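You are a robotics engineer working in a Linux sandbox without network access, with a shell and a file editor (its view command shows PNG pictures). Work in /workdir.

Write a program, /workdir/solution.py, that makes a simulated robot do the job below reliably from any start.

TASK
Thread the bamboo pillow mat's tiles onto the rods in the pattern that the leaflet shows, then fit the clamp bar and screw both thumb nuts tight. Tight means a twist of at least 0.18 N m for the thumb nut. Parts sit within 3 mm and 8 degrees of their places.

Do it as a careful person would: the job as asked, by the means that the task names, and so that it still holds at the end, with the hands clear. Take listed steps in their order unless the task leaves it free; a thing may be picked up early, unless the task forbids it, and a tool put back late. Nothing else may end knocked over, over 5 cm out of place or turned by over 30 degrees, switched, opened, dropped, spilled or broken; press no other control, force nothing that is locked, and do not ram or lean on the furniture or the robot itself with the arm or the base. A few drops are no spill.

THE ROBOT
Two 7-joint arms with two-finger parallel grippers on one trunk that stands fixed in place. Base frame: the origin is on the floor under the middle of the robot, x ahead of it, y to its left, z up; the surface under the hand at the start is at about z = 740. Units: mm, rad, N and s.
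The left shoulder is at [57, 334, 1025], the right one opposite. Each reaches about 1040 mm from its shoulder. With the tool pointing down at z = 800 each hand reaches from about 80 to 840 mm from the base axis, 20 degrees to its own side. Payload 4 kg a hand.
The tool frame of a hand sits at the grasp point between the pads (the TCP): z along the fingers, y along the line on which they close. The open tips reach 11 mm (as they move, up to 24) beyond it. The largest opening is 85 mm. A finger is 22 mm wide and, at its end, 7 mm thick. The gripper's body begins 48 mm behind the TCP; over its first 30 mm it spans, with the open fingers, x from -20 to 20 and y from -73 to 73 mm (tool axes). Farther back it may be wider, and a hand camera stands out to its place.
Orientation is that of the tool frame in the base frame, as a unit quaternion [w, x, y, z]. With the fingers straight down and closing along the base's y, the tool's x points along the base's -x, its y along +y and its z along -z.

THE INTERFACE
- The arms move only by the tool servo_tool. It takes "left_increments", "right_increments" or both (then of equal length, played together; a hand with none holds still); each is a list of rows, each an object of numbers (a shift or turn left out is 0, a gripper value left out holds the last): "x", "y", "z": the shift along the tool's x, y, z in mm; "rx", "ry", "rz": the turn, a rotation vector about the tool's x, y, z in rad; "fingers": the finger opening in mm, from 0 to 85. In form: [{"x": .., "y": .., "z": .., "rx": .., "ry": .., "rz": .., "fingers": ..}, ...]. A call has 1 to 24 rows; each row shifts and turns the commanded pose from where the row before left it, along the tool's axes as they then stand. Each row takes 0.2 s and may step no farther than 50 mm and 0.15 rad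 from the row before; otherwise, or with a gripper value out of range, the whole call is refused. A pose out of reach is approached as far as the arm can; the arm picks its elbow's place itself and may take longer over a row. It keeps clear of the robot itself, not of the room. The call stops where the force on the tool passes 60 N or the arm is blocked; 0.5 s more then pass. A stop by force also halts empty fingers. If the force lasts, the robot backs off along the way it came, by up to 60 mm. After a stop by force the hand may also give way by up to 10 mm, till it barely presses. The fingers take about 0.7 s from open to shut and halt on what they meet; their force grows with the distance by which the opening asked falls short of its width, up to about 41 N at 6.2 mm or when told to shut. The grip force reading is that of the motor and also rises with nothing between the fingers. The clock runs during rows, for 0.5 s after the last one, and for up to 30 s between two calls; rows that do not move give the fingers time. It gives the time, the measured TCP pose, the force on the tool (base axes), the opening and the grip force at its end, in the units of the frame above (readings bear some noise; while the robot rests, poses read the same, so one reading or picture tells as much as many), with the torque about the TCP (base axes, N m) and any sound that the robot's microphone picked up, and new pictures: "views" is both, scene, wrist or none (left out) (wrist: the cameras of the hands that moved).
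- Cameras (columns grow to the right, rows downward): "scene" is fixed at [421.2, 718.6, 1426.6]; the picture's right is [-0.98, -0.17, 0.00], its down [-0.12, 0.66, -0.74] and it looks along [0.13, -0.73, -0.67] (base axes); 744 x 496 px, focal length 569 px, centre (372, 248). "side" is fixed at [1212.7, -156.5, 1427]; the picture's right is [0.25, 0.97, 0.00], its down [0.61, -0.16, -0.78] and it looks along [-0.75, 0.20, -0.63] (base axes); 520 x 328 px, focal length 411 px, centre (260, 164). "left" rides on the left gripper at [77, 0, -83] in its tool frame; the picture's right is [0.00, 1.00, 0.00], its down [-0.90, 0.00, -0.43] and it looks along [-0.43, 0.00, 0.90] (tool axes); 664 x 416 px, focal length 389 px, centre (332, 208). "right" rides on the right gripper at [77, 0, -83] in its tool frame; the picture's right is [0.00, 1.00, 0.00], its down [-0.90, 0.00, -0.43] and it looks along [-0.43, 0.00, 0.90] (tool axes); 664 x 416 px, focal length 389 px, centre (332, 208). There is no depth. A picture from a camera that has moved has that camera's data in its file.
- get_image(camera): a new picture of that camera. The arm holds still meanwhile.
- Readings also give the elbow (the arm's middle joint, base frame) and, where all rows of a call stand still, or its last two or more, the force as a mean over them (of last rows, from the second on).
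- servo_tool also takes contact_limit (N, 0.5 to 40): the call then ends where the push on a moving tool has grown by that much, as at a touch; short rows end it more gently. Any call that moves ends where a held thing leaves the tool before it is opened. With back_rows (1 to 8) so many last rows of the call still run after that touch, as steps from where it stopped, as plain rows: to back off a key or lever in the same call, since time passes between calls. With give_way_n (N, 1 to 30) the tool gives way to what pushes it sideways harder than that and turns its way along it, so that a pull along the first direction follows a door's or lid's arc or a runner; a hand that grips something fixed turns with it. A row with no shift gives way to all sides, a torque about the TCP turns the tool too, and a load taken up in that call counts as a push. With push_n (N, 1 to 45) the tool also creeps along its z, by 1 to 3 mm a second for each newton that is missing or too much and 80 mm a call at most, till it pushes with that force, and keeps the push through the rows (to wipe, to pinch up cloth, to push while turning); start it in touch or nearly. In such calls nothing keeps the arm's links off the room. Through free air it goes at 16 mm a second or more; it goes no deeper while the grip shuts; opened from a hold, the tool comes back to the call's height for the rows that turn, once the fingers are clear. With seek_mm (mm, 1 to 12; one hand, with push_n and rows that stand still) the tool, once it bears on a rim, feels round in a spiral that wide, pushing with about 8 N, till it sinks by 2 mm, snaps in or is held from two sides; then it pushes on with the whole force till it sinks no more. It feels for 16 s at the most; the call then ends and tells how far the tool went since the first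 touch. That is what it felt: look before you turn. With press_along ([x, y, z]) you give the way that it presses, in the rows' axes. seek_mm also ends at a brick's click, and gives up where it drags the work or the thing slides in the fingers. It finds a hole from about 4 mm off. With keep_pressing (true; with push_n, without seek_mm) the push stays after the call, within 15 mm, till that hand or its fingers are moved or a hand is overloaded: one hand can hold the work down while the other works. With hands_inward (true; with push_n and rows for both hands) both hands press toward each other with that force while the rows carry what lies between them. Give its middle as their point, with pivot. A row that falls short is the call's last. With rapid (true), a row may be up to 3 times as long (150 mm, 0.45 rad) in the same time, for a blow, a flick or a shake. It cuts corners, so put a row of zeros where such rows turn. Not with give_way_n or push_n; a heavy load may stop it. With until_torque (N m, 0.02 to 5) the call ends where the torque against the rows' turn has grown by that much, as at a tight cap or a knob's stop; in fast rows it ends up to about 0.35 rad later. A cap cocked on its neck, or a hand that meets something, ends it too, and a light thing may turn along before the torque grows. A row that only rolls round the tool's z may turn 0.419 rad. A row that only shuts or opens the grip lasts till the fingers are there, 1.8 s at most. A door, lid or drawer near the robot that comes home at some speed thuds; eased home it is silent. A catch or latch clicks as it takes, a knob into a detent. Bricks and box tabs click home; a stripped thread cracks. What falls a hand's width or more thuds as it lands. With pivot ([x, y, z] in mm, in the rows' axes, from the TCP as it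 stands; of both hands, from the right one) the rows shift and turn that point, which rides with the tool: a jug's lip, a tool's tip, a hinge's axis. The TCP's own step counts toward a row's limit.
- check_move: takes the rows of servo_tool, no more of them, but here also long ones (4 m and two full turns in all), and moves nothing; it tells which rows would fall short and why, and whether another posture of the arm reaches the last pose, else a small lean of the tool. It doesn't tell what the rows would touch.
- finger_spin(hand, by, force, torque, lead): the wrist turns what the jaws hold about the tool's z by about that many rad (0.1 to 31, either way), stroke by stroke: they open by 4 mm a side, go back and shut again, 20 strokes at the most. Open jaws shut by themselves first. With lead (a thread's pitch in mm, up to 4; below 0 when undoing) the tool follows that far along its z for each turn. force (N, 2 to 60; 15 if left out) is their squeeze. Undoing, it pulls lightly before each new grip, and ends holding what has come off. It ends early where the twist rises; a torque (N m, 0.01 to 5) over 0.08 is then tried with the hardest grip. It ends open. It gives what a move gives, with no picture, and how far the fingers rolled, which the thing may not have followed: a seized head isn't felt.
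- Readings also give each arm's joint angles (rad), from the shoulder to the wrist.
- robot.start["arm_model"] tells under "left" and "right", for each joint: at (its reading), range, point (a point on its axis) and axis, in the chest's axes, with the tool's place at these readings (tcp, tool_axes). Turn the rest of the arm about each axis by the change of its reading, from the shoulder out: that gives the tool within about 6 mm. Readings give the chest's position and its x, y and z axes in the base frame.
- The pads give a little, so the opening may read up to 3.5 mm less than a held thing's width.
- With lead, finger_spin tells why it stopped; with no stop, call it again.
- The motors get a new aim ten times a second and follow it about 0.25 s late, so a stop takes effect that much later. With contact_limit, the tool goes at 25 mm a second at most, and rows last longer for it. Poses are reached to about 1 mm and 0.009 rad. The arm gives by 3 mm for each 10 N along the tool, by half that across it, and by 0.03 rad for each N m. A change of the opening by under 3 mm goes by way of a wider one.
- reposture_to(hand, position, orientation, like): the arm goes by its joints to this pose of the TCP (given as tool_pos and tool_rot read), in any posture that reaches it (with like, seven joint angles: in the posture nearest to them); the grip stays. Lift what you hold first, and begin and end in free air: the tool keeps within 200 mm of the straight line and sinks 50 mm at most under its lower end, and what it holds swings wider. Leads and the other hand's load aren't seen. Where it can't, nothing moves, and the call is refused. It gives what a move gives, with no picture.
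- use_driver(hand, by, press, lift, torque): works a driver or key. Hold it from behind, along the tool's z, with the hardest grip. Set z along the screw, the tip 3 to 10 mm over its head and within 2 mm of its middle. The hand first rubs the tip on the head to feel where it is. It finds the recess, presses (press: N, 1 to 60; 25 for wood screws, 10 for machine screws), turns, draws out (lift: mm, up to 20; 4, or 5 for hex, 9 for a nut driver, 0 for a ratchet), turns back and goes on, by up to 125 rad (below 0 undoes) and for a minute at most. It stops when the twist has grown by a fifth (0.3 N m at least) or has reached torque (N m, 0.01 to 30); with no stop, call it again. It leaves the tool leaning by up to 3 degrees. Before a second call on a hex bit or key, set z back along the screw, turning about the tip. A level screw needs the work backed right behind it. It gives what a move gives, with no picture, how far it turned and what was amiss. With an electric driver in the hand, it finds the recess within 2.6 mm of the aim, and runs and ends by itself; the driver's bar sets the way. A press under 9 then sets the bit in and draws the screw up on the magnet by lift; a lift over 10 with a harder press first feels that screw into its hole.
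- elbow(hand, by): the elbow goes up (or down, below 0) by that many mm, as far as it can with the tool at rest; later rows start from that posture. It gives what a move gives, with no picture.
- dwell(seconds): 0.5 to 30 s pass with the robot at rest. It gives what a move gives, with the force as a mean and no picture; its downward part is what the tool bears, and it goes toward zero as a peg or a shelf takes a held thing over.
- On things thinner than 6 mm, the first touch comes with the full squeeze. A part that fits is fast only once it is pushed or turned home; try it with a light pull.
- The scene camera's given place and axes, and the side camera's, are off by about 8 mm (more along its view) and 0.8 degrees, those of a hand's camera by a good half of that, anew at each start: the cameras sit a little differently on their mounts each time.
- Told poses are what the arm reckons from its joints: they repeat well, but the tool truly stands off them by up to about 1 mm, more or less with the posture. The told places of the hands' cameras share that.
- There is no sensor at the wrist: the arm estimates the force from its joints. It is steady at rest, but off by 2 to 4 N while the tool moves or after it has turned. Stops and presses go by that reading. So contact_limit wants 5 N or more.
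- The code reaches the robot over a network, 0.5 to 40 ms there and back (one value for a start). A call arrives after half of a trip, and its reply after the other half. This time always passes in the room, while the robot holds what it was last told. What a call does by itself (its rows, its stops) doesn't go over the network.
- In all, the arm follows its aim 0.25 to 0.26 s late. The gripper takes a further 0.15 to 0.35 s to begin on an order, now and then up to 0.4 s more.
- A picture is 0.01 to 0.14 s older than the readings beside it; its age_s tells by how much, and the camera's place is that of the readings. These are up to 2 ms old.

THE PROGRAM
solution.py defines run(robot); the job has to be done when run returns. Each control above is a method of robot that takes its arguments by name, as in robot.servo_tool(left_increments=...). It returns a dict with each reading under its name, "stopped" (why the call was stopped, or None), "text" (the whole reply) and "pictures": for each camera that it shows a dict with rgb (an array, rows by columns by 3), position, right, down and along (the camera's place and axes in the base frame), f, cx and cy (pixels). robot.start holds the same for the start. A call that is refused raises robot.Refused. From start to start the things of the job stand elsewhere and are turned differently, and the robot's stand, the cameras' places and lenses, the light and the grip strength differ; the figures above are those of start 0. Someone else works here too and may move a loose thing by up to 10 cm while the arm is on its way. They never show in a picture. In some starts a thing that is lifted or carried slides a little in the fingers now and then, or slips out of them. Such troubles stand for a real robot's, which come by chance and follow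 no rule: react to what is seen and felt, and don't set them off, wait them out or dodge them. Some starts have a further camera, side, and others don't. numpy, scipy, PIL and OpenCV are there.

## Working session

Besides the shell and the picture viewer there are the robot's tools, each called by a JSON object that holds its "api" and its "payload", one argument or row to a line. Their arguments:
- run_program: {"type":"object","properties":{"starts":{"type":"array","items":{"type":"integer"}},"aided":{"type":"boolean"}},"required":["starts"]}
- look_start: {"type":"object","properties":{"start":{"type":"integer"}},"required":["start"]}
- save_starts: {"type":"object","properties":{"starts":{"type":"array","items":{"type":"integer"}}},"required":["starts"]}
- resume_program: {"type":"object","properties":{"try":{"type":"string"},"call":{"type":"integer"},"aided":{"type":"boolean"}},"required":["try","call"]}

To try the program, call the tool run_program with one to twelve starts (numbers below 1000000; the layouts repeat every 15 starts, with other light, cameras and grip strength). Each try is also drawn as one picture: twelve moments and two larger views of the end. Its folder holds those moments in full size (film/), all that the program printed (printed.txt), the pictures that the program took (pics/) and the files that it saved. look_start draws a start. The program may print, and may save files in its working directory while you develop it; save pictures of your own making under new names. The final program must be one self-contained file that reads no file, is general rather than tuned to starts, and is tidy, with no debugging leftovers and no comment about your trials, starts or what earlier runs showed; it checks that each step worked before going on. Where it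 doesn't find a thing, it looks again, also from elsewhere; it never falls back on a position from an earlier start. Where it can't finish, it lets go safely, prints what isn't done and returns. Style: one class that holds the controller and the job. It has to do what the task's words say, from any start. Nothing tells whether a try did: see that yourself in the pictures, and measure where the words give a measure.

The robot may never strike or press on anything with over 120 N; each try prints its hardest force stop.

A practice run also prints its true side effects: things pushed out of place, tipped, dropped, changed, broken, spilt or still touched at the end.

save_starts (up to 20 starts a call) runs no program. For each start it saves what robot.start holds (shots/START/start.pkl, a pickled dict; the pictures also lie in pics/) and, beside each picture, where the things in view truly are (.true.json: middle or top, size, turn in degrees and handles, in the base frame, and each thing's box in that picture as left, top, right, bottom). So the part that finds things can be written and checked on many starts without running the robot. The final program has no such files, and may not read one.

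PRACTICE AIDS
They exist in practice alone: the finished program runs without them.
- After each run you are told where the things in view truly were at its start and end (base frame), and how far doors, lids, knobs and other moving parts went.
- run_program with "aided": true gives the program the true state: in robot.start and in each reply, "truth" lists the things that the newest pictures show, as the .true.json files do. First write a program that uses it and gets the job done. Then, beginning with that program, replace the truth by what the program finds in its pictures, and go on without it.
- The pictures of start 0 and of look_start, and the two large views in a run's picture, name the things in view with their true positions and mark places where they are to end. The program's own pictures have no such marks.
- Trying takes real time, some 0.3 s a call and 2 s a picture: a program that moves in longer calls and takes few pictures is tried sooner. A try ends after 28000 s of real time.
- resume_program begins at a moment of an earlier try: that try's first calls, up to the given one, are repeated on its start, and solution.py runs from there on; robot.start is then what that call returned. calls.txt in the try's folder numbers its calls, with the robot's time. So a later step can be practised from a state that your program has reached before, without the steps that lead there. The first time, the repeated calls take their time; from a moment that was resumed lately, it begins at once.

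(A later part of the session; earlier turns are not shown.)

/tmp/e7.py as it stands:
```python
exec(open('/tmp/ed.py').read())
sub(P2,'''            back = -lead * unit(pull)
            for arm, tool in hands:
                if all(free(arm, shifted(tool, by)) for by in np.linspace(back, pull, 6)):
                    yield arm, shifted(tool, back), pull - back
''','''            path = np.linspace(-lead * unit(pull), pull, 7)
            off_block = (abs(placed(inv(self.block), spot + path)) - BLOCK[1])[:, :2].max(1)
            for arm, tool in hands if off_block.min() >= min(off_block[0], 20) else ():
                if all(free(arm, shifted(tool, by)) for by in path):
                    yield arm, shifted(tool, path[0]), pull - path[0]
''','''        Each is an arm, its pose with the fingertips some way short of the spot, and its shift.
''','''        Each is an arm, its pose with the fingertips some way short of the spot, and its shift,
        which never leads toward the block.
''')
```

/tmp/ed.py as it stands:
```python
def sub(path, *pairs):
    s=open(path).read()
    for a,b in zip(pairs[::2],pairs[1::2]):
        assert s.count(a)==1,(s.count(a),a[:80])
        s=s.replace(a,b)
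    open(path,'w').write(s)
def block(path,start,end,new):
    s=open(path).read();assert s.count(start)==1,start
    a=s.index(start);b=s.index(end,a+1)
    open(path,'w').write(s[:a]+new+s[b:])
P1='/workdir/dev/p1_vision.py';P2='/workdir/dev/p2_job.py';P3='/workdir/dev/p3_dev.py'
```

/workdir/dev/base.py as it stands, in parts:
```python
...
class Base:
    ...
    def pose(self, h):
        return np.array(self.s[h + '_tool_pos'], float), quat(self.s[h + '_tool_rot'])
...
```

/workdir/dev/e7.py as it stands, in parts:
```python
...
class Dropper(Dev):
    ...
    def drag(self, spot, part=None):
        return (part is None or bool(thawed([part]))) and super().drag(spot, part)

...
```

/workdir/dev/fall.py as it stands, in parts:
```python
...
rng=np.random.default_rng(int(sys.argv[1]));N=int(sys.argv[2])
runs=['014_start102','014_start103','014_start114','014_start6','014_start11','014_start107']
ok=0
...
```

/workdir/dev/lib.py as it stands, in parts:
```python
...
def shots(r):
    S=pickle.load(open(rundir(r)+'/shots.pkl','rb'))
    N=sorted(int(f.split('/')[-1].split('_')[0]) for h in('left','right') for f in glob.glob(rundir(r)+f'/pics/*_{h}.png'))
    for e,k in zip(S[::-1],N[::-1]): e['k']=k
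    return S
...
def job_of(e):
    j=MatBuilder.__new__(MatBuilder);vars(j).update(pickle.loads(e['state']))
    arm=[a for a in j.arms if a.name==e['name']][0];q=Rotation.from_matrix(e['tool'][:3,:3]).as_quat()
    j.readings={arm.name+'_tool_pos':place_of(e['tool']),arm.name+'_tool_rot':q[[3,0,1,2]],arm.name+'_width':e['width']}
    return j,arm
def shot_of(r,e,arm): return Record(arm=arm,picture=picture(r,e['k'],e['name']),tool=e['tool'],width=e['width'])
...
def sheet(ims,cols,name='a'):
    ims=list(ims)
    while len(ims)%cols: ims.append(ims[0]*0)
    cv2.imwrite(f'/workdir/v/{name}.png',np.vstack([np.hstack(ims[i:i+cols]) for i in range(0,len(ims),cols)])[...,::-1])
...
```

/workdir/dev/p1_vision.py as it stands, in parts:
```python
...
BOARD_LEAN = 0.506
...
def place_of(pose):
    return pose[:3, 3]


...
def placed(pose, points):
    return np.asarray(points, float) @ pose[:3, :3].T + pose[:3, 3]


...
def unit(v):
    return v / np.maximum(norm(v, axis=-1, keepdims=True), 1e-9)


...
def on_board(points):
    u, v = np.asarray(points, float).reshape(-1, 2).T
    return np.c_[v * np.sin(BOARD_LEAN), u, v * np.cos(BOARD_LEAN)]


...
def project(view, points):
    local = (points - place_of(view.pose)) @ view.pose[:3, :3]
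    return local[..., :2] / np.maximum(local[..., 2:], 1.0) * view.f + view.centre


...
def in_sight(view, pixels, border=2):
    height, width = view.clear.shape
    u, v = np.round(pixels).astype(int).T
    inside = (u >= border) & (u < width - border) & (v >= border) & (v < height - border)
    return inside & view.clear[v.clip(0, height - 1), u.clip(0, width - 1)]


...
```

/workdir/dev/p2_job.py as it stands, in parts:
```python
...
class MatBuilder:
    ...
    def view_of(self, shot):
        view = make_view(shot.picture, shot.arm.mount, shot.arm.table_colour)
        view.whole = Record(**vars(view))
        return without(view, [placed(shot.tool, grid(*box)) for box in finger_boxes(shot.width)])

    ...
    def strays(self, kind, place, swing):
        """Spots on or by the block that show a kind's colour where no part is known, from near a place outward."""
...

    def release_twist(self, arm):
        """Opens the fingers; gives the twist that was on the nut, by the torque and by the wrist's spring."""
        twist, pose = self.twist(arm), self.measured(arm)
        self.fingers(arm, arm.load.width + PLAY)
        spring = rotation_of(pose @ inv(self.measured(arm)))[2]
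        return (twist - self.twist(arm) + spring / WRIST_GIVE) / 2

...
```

```bash
cd /workdir; cp dev/p1_vision.py bak/p1_018.py; cp dev/p2_job.py bak/p2_018.py; python3 dev/brief.py 018 | grep -v "^  File\|raise Sys" | sed 's/ line_up:None seated:False//g; s/search:False/sF/g; s/DROP\[[^]]*\]/DROP/g; s/  *1[0-9] [lr]* [^|]*| / /; s/ off//g; s/release_twist/rt/g; s/ | \[[0-9]*\]\([gld]\) [LR][-0-9.]* | / . | /g' | cut -c1-1500
```

```text
## 018_start106 [32]g L T941 seek[0.3,1.1,-79.5] . | [58]d L . | [83]g L | [96]d L T862 . | [123]l R T941 seek[0.0,-1.8,-80.2] | [137]g R T940 seek[-0.8,-1.1,-79.9] . | [165]d R . | [193]g R0.20 | [206]l L o | [219]l L LOAD(T 0.73 0.87 [-2.2, -0.3, 0.7] 14.0) . | [245]b R | [257]n R T929 h161.4 seek[1.2,2.5,-6.7] h154.7 start_nut:True stroke:R 0 5.24 n54.3 n53.4 n52.7 n52.2 n51.8 n50.8 n50.4 n49.8 n49.4 rt:0.54 tighten:True fasten:True | [356]n R T922 h154.1 h154.1 start_nut:True stroke:R 0 5.24 n53.7 n53.3 n52.6 n51.8 n51.4 n50.8 n50. n49.4 n49.3 rt:0.30 tighten:True fasten:True | END  [] t 1041.6 real 2841
## 018_start108 [32]g L . | [57]d R . | [82]g R . | [107]d R0.35 . | [132]g L . | [158]d L0.35 . | [183]g L0.20 . | [208]l R0.20 | [222]d L0.50 T937 seek[-1.2,-0.3,-54.1] | [236]b L0.50 T929 seek[-2.3,0.3,-0.1] | [249]n L0.20 T921 h152.9 h152.9 start_nut:True stroke:R 0 5.24 n52.7 n52.3 n51.6 n50.6 n50.1 n49.5 n49. n48.3 n48. rt:0.29 tighten:True fasten:True | [336]n R T921 h153.2 h153.2 start_nut:True stroke:R 0 5.24 n54. n53.2 n52.6 n52.3 n51.3 n50.5 n50.2 n49.5 n49.3 rt:0.16 rt:0.34 tighten:True fasten:True | END  [] t 995.5 real 3096
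## 018_start111 [32]g L . | [57]d L0.20 . | [82]g L0.35 . | [107]d L0.20 LOAD(T 0.49 0.75 [1.0, 0.3, -3.8] 3.0) . | [135]g L T888 | [149]l L0.35 T857 . | [176]l L0.35 | [188]g L0.35 LOAD(T 0.68 0.83 [-0.6, 0.0, 2.0] -1.0) . | [213]l R-0.55 T925 seek[-2.8,1.9,-42.4] | [228]d R0.50s-0.25 T939 seek[-3.1,-1.1,-54.4] o o | [242]b L0.20 LOAD(T 0.21 0.71 [1.7, 0.2, -1.8] 12.0) | [256]n L0.35 T923 h154.4 h154.4 start_nut:True stroke:L 0.50 1.57 n54.1 n54.4 n53.5 n53.7 n53.7 n52.9 n53.5 n52.9 n52.9 n52.2 n52.3 n52.2 n51.9 n52.2 n51.5 n51.4 n51.6 n51. n51. n50.3 n50.5 n50.1 n50.5 n49.8 n49.5 n49.7 rt:0.26 rt:0.28 tighten:True fasten:True | [477]n R0.35 T924 h156.3 h156.3 start_nut:True stroke:L 0 5.24 n54. n53.4 n52.9 n52.1 n51.3 n50.7 n50.3 n49.7 n49.6 rt:0.33 tighten:True fasten:True | END  [] t 1154.9 real 3757
## 018_start122 [32]g R . | [58]d R | [70]l R T927 seek[-0.9,0.2,-31.4] . | [95]d R T859 | [109]d L LOAD(T 0.56 0.71 [2.1, 1.0, 1.4] 2.0) | [122]l L LOAD(T 0.42 0.84 [1.6, 0.9, -1.2] -2.0) | [134]g L T938 seek[-1.3,-0.2,-79.5] . | [161]d L0.35 | [174]l R T910 | [188]g L T939 seek[-0.5,0.6,-53.6] . | [215]l L0.20 | [227]d L0.50 T936 seek[-2.8,-0.7,-54.3] | [240]b R0.35s0.25 LOAD(T 0.45 0.73 [0.9, 0.5, -2.2] 2.0) T933 seek[-4.1,0.3,-24.4] | [255]n R STOP(the held thing left the ) go:False line_up:None start_nut:False o R T923 h154.7 h154.7 start_nut:True stroke:R 0 5.24 n54.6 n54.1 n53.7 n52.8 n52.2 n51.7 n51.1 n50.1 n50.1 rt:0.40 tighten:True fasten:True | [366]n R T932 h163.9 seek[0.5,0.0,-0.6] h153.8 start_nut:True stroke:R 0 5.24 n53.9 n53.2 n52.4 n51.6 n51.2 n50.6 n49.7 n48.9 n49.1 rt:0.13 rt:0.35 tighten:True fasten:True o | END  [] t 1111.3 real 3183
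## 018_start166 [32]g L T941 seek[-0.4,0.6,-79.4] | [46]l L DROP30 sF s1 s1 o T812 drag:True R0.65+relay sd R-0.55+relay T763 sd R | [136]d R DROP30 L0.65+relay o sd L-0.55+relay LOAD(T 0.11 0.98 [0.1, 2.4, 2.5] -0.0) sd L T927 seek[-0.3,0.7,-79.7] | [210]l L DROP45 sF s1 s1 T812 drag:True L-0.20+relay T766 sd L-0.55+relay LOAD(T 0.17 0.99 [-0.1, 2.4, -2.1] -0.0) sd L | [307]g L DROP45 sF s1 s1 T812 drag:True R-0.20+relay sd L-0.55+relay LOAD(T 0.29 1.00 [0.7, 1.9, -1.3] 0.0) sd L | [398]d L DROP30 NOPLAN T771 o drag:True R+relay T765 sd R-0.55+relay sd R | [467]d R DROP30 R-0.35+relay T770 pick:False R0.65+relay sd R-0.55+relay T761 sd R | [543]l R DROP30 R-0.20+relay sd R-0.55+relay sd R | [604]g R DROP30 sF s1 s1 T812 drag:True R0.95+relay LOAD(T 0.73 0.91 [0.4, -0.3, 1.8] 1.0) sd R . | [705]d L DROP45 sF s1 s0 T807 drag:True R-0.55+relay sd R T929 seek[0.6,-2.7,-72.1] | [792]l R DROP30 sF s1 s1 T812 drag:True L0.95+relay o o pick:False NOPLAN o unwind:None T782 o drag:True L-0.55+relay LOAD(T 0.39 0.97 [-0.4, 2.2, 1.3] -0.0) sd L | [891]g R0.20
SystemError: real time is up
## 018_start175 [32]g L T939 seek[-0.1,0.2,-79.5] | [45]l L DROP30 R0.80+relay sd R | [89]d R DROP30 R0.80+relay sd R0.20 . | [146]g R T940 seek[0.2,2.8,-79.8] | [160]d R DROP45 NOPLAN T778 o drag:True L+relay STOP(the held thing left the ) go:False sd sF s0 NOPLAN T782 o drag:True L+relay sd L-0.55+relay LOAD(T 0.08 0.96 [0.4, 1.8, -1.5] 0.0) sd R | [272]d L DROP45 sF s1 s1 T812 drag:True R0.80+relay sd R0.20 | [360]l R DROP45 L-0.55+relay pick:False L-0.55+relay pick:False L-0.55+relay pick:False L-0.55+relay pick:False L-0.55+relay pick:False L-0.55+relay pick:False sF s1 s1 T782 o o drag:True NOPLAN T786 o drag:True R+relay sd L-0.55+relay LOAD(T 0.16 0.99 [0.5, 0.9, -3.3] -0.0) sd R . | [585]l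 R DROP30 L-0.55+relay sd L-0.55+relay LOAD(T 0.15 0.99 [-0.5, 2.1, 0.8] 0.0) sd R | [647]d L DROP45 sF s1 s1 T783 o sF drag:True NOPLAN s1 s1 drag:False s1 s1 drag:False s1 s1 T809 drag:True R+relay LOAD(T 0.60 0.94 [-0.3, -4.6, 1.0] 2.0) sd R-0.55+relay sd R | [765]l L DROP45 L-0.55+relay pick:False L-0.55+relay pick:False L-0.55+relay pick:False L-0.55+relay pick:False L-0.55+relay pick:False sF s1 s1 T783 o drag:True L0.80+relay o
SystemError: real time is up
```

```bash
cd /workdir && grep -ih "heard" runs/0*/log.txt 2>/dev/null | sed "s/.*'heard'//" | sort | uniq -c; awk -F'[][]' '$2>=343 && $2<=356' runs/018_start106/log.txt | grep " \. \|release" | sed 's/e \[[^]]*\]//; s/ q7.*//' | cut -c1-130
```

```text
     68 : 'thud'}
      2 : 'thud, thud'}
[343]     . 2 [] <536.8 41.1 918.4 y-173.8>  F [2.0, -0.9, 2.4] Tz 0.1 w 24.8 g 31.6
[344]     . 2 [] <536.8 41.1 918.4 y-176.3>  F [2.2, -0.6, 2.1] Tz 0.18 w 24.8 g 31.9
[345]     . 2 [] <536.8 41.1 918.4 y-179.4>  F [2.1, -1.3, 1.6] Tz 0.23 w 24.8 g 32.0
[346]     . 2 [] <536.8 41.0 918.4 y177.9>  F [2.7, -0.1, 1.1] Tz 0.33 w 25.2 g 32.0
[347]     . 2 [] <536.8 41.0 918.4 y175.0>  F [1.4, -0.2, 0.8] Tz 0.26 w 25.2 g 31.8
[348]     . 2 [] <536.8 41.0 918.4 y172.4>  F [1.4, -0.6, 0.9] Tz 0.2 w 25.2 g 32.0
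[349]     . 2 [] <536.8 41.0 918.4 y169.3>  F [0.2, -0.5, 2.0] Tz 0.19 w 25.2 g 31.4
[350]     . 2 [] <536.8 41.0 918.4 y166.6>  F [2.0, -1.1, 2.2] Tz 0.16 w 25.2 g 32.0
[351]     . 2 [] <536.9 41.0 918.4 y163.8>  F [1.0, -1.1, 2.1] Tz 0.16 w 25.2 g 31.8
[352]     . 2 [] <536.9 41.0 918.4 y160.9>  F [-0.1, -2.6, 1.6] Tz 0.16 w 25.2 g 32.2
[353]     . 2 [] <536.8 41.0 918.3 y158.1>  F [0.5, -1.8, 1.3] Tz 0.31 w 25.2 g 31.9
[354]     . 2 [] <536.8 41.0 918.3 y155.4>  F [-0.4, -0.7, 3.2] Tz 0.26 w 25.6 g 32.0
[355]     . 1 [] <536.9 40.9 918.4 y154.3>  F [0.2, -0.5, 1.5] Tz -0.2 w 36.4 g 0.0
[355]   release_twist R -> 0.54 
[356]     . 1 [] <536.9 41.0 918.3 y154.3>  F [0.3, -0.6, 1.5] Tz -0.19 w 36.4 g 0.2
```

```bash
cd /workdir && python3 - <<'E'
import cv2,numpy as np
ims=[]
for s in(106,108,111,122):
    im=cv2.imread(f'runs/018_start{s}/film.png');print(im.shape)
    ims.append(im)
cv2.imwrite('v/b.png',ims[2])
E
cat > dev/ends.py <<'E'
exec(open('/workdir/dev/lib.py').read())
ims=[]
for d in sorted(glob.glob(f'/workdir/runs/{sys.argv[1]}*')):
    im=cv2.imread(d+'/film.png')[...,::-1];print(d,im.shape)
E
```

```text
(1000, 1280, 3)
(1000, 1280, 3)
(1000, 1280, 3)
(1000, 1280, 3)
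```

View /workdir/runs/018_start111/film.png

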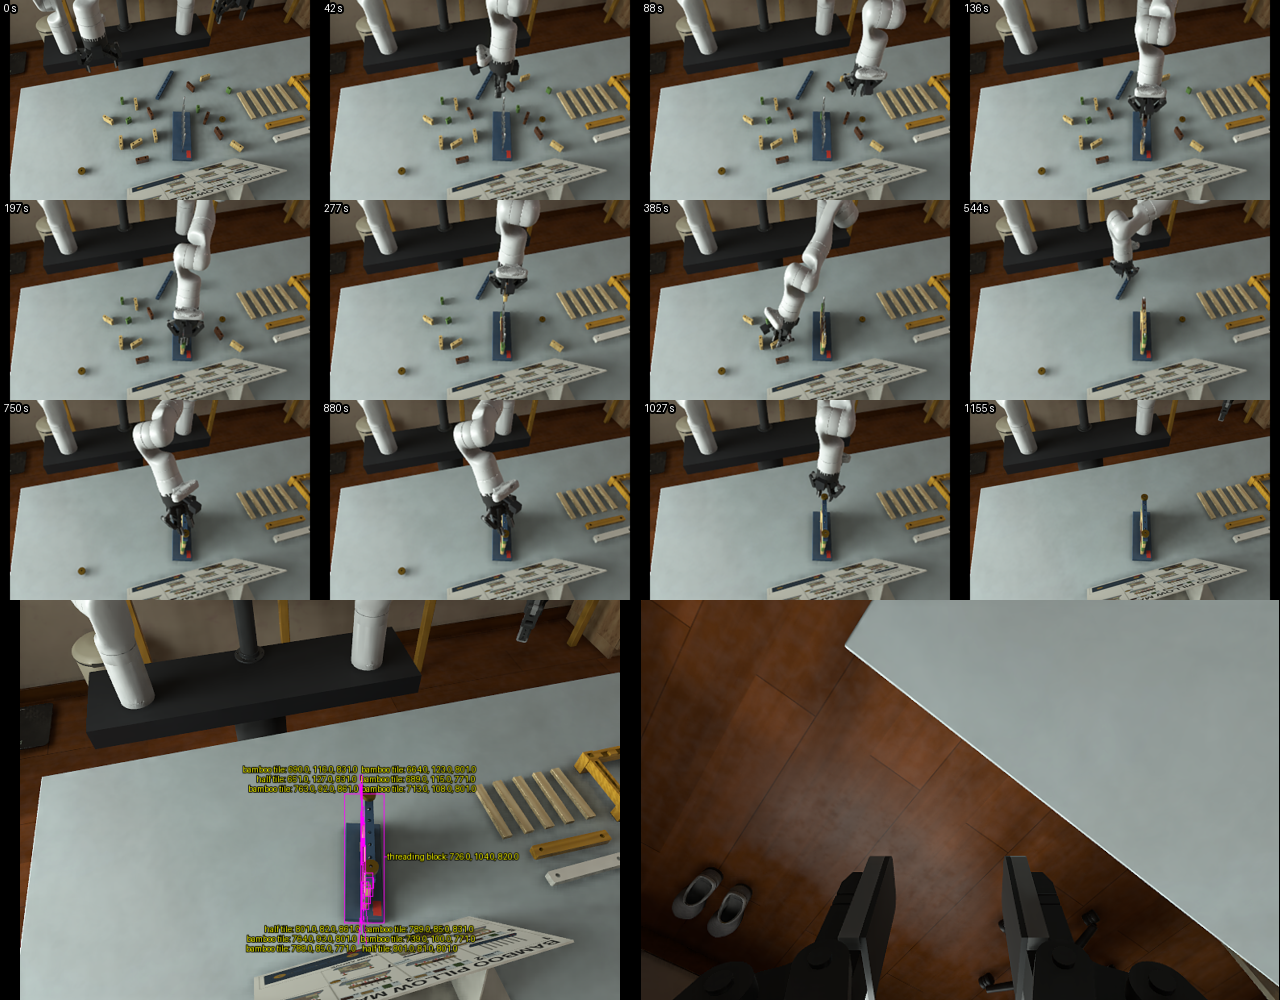

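```bash
cd /workdir; ls shots | tr '\n' ' '; ls shots/3 shots/3/pics
```

```text
0 1 10 11 12 13 14 2 3 4 5 6 7 8 9 shots/3:
pics
start.pkl

shots/3/pics:
000_left.json
000_left.png
000_left.true.json
000_right.json
000_right.png
000_right.true.json
000_scene.json
000_scene.png
000_scene.true.json
000_side.json
000_side.png
000_side.true.json
```

```bash
cd /workdir
cat > /tmp/t8.py <<'E'
exec(open('/workdir/dev/lib.py').read())
runs={0:'015_start0',1:'018_start106',2:'018_start122',3:'018_start108',4:'007_start4',5:'015_start5',6:'018_start111',7:'016_start172',8:'015_start8',9:'015_start9',10:'018_start175',11:'014_start11',12:'014_start102',13:'014_start103',14:'015_start164'}
ims=[]
uu,vv=np.meshgrid(np.arange(211,-211,-1.0),np.arange(304,0,-1.0))
for L,R in runs.items():
    best=np.zeros(uu.shape+(3,),np.uint8);q=np.zeros(uu.shape)
    try:
        S=shots(R);leaf=job_of(S[-1])[0].leaflet
    except Exception as ex:
        print(L,ex);ims.append(best);continue
    P=placed(leaf,on_board(np.c_[uu.ravel(),vv.ravel()]))
    jj=job_of(S[-1])[0];n=leaf[:3,:3]@np.array([-np.cos(BOARD_LEAN),0,np.sin(BOARD_LEAN)])
    for e in S[:40]:
        a=[a for a in jj.arms if a.name==e['name']][0];v=jj.view_of(shot_of(R,e,a))
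        px=project(v,P);d=place_of(v.pose)-P;ok=in_sight(v,px)&(((P-place_of(v.pose))@v.pose[:3,2])>50)
        s=(ok*(unit(d)@n)/norm(d,axis=1)**2).reshape(uu.shape)
        im=cv2.remap(v.rgb.astype(np.uint8),px[:,0].reshape(uu.shape).astype(np.float32),px[:,1].reshape(uu.shape).astype(np.float32),cv2.INTER_LINEAR)
        m=s>q*1.3;best[m]=im[m];q[m]=s[m]
    best=(255*(best/max(best.max(),1))**.7).astype(np.uint8)
    cv2.putText(best,str(L),(5,25),0,1,(255,0,0),2);ims.append(best)
sheet([cv2.resize(i,None,fx=.8,fy=.8,interpolation=cv2.INTER_AREA) for i in ims],4)
E
python3 /tmp/t8.py
```

```text
(no output)
```

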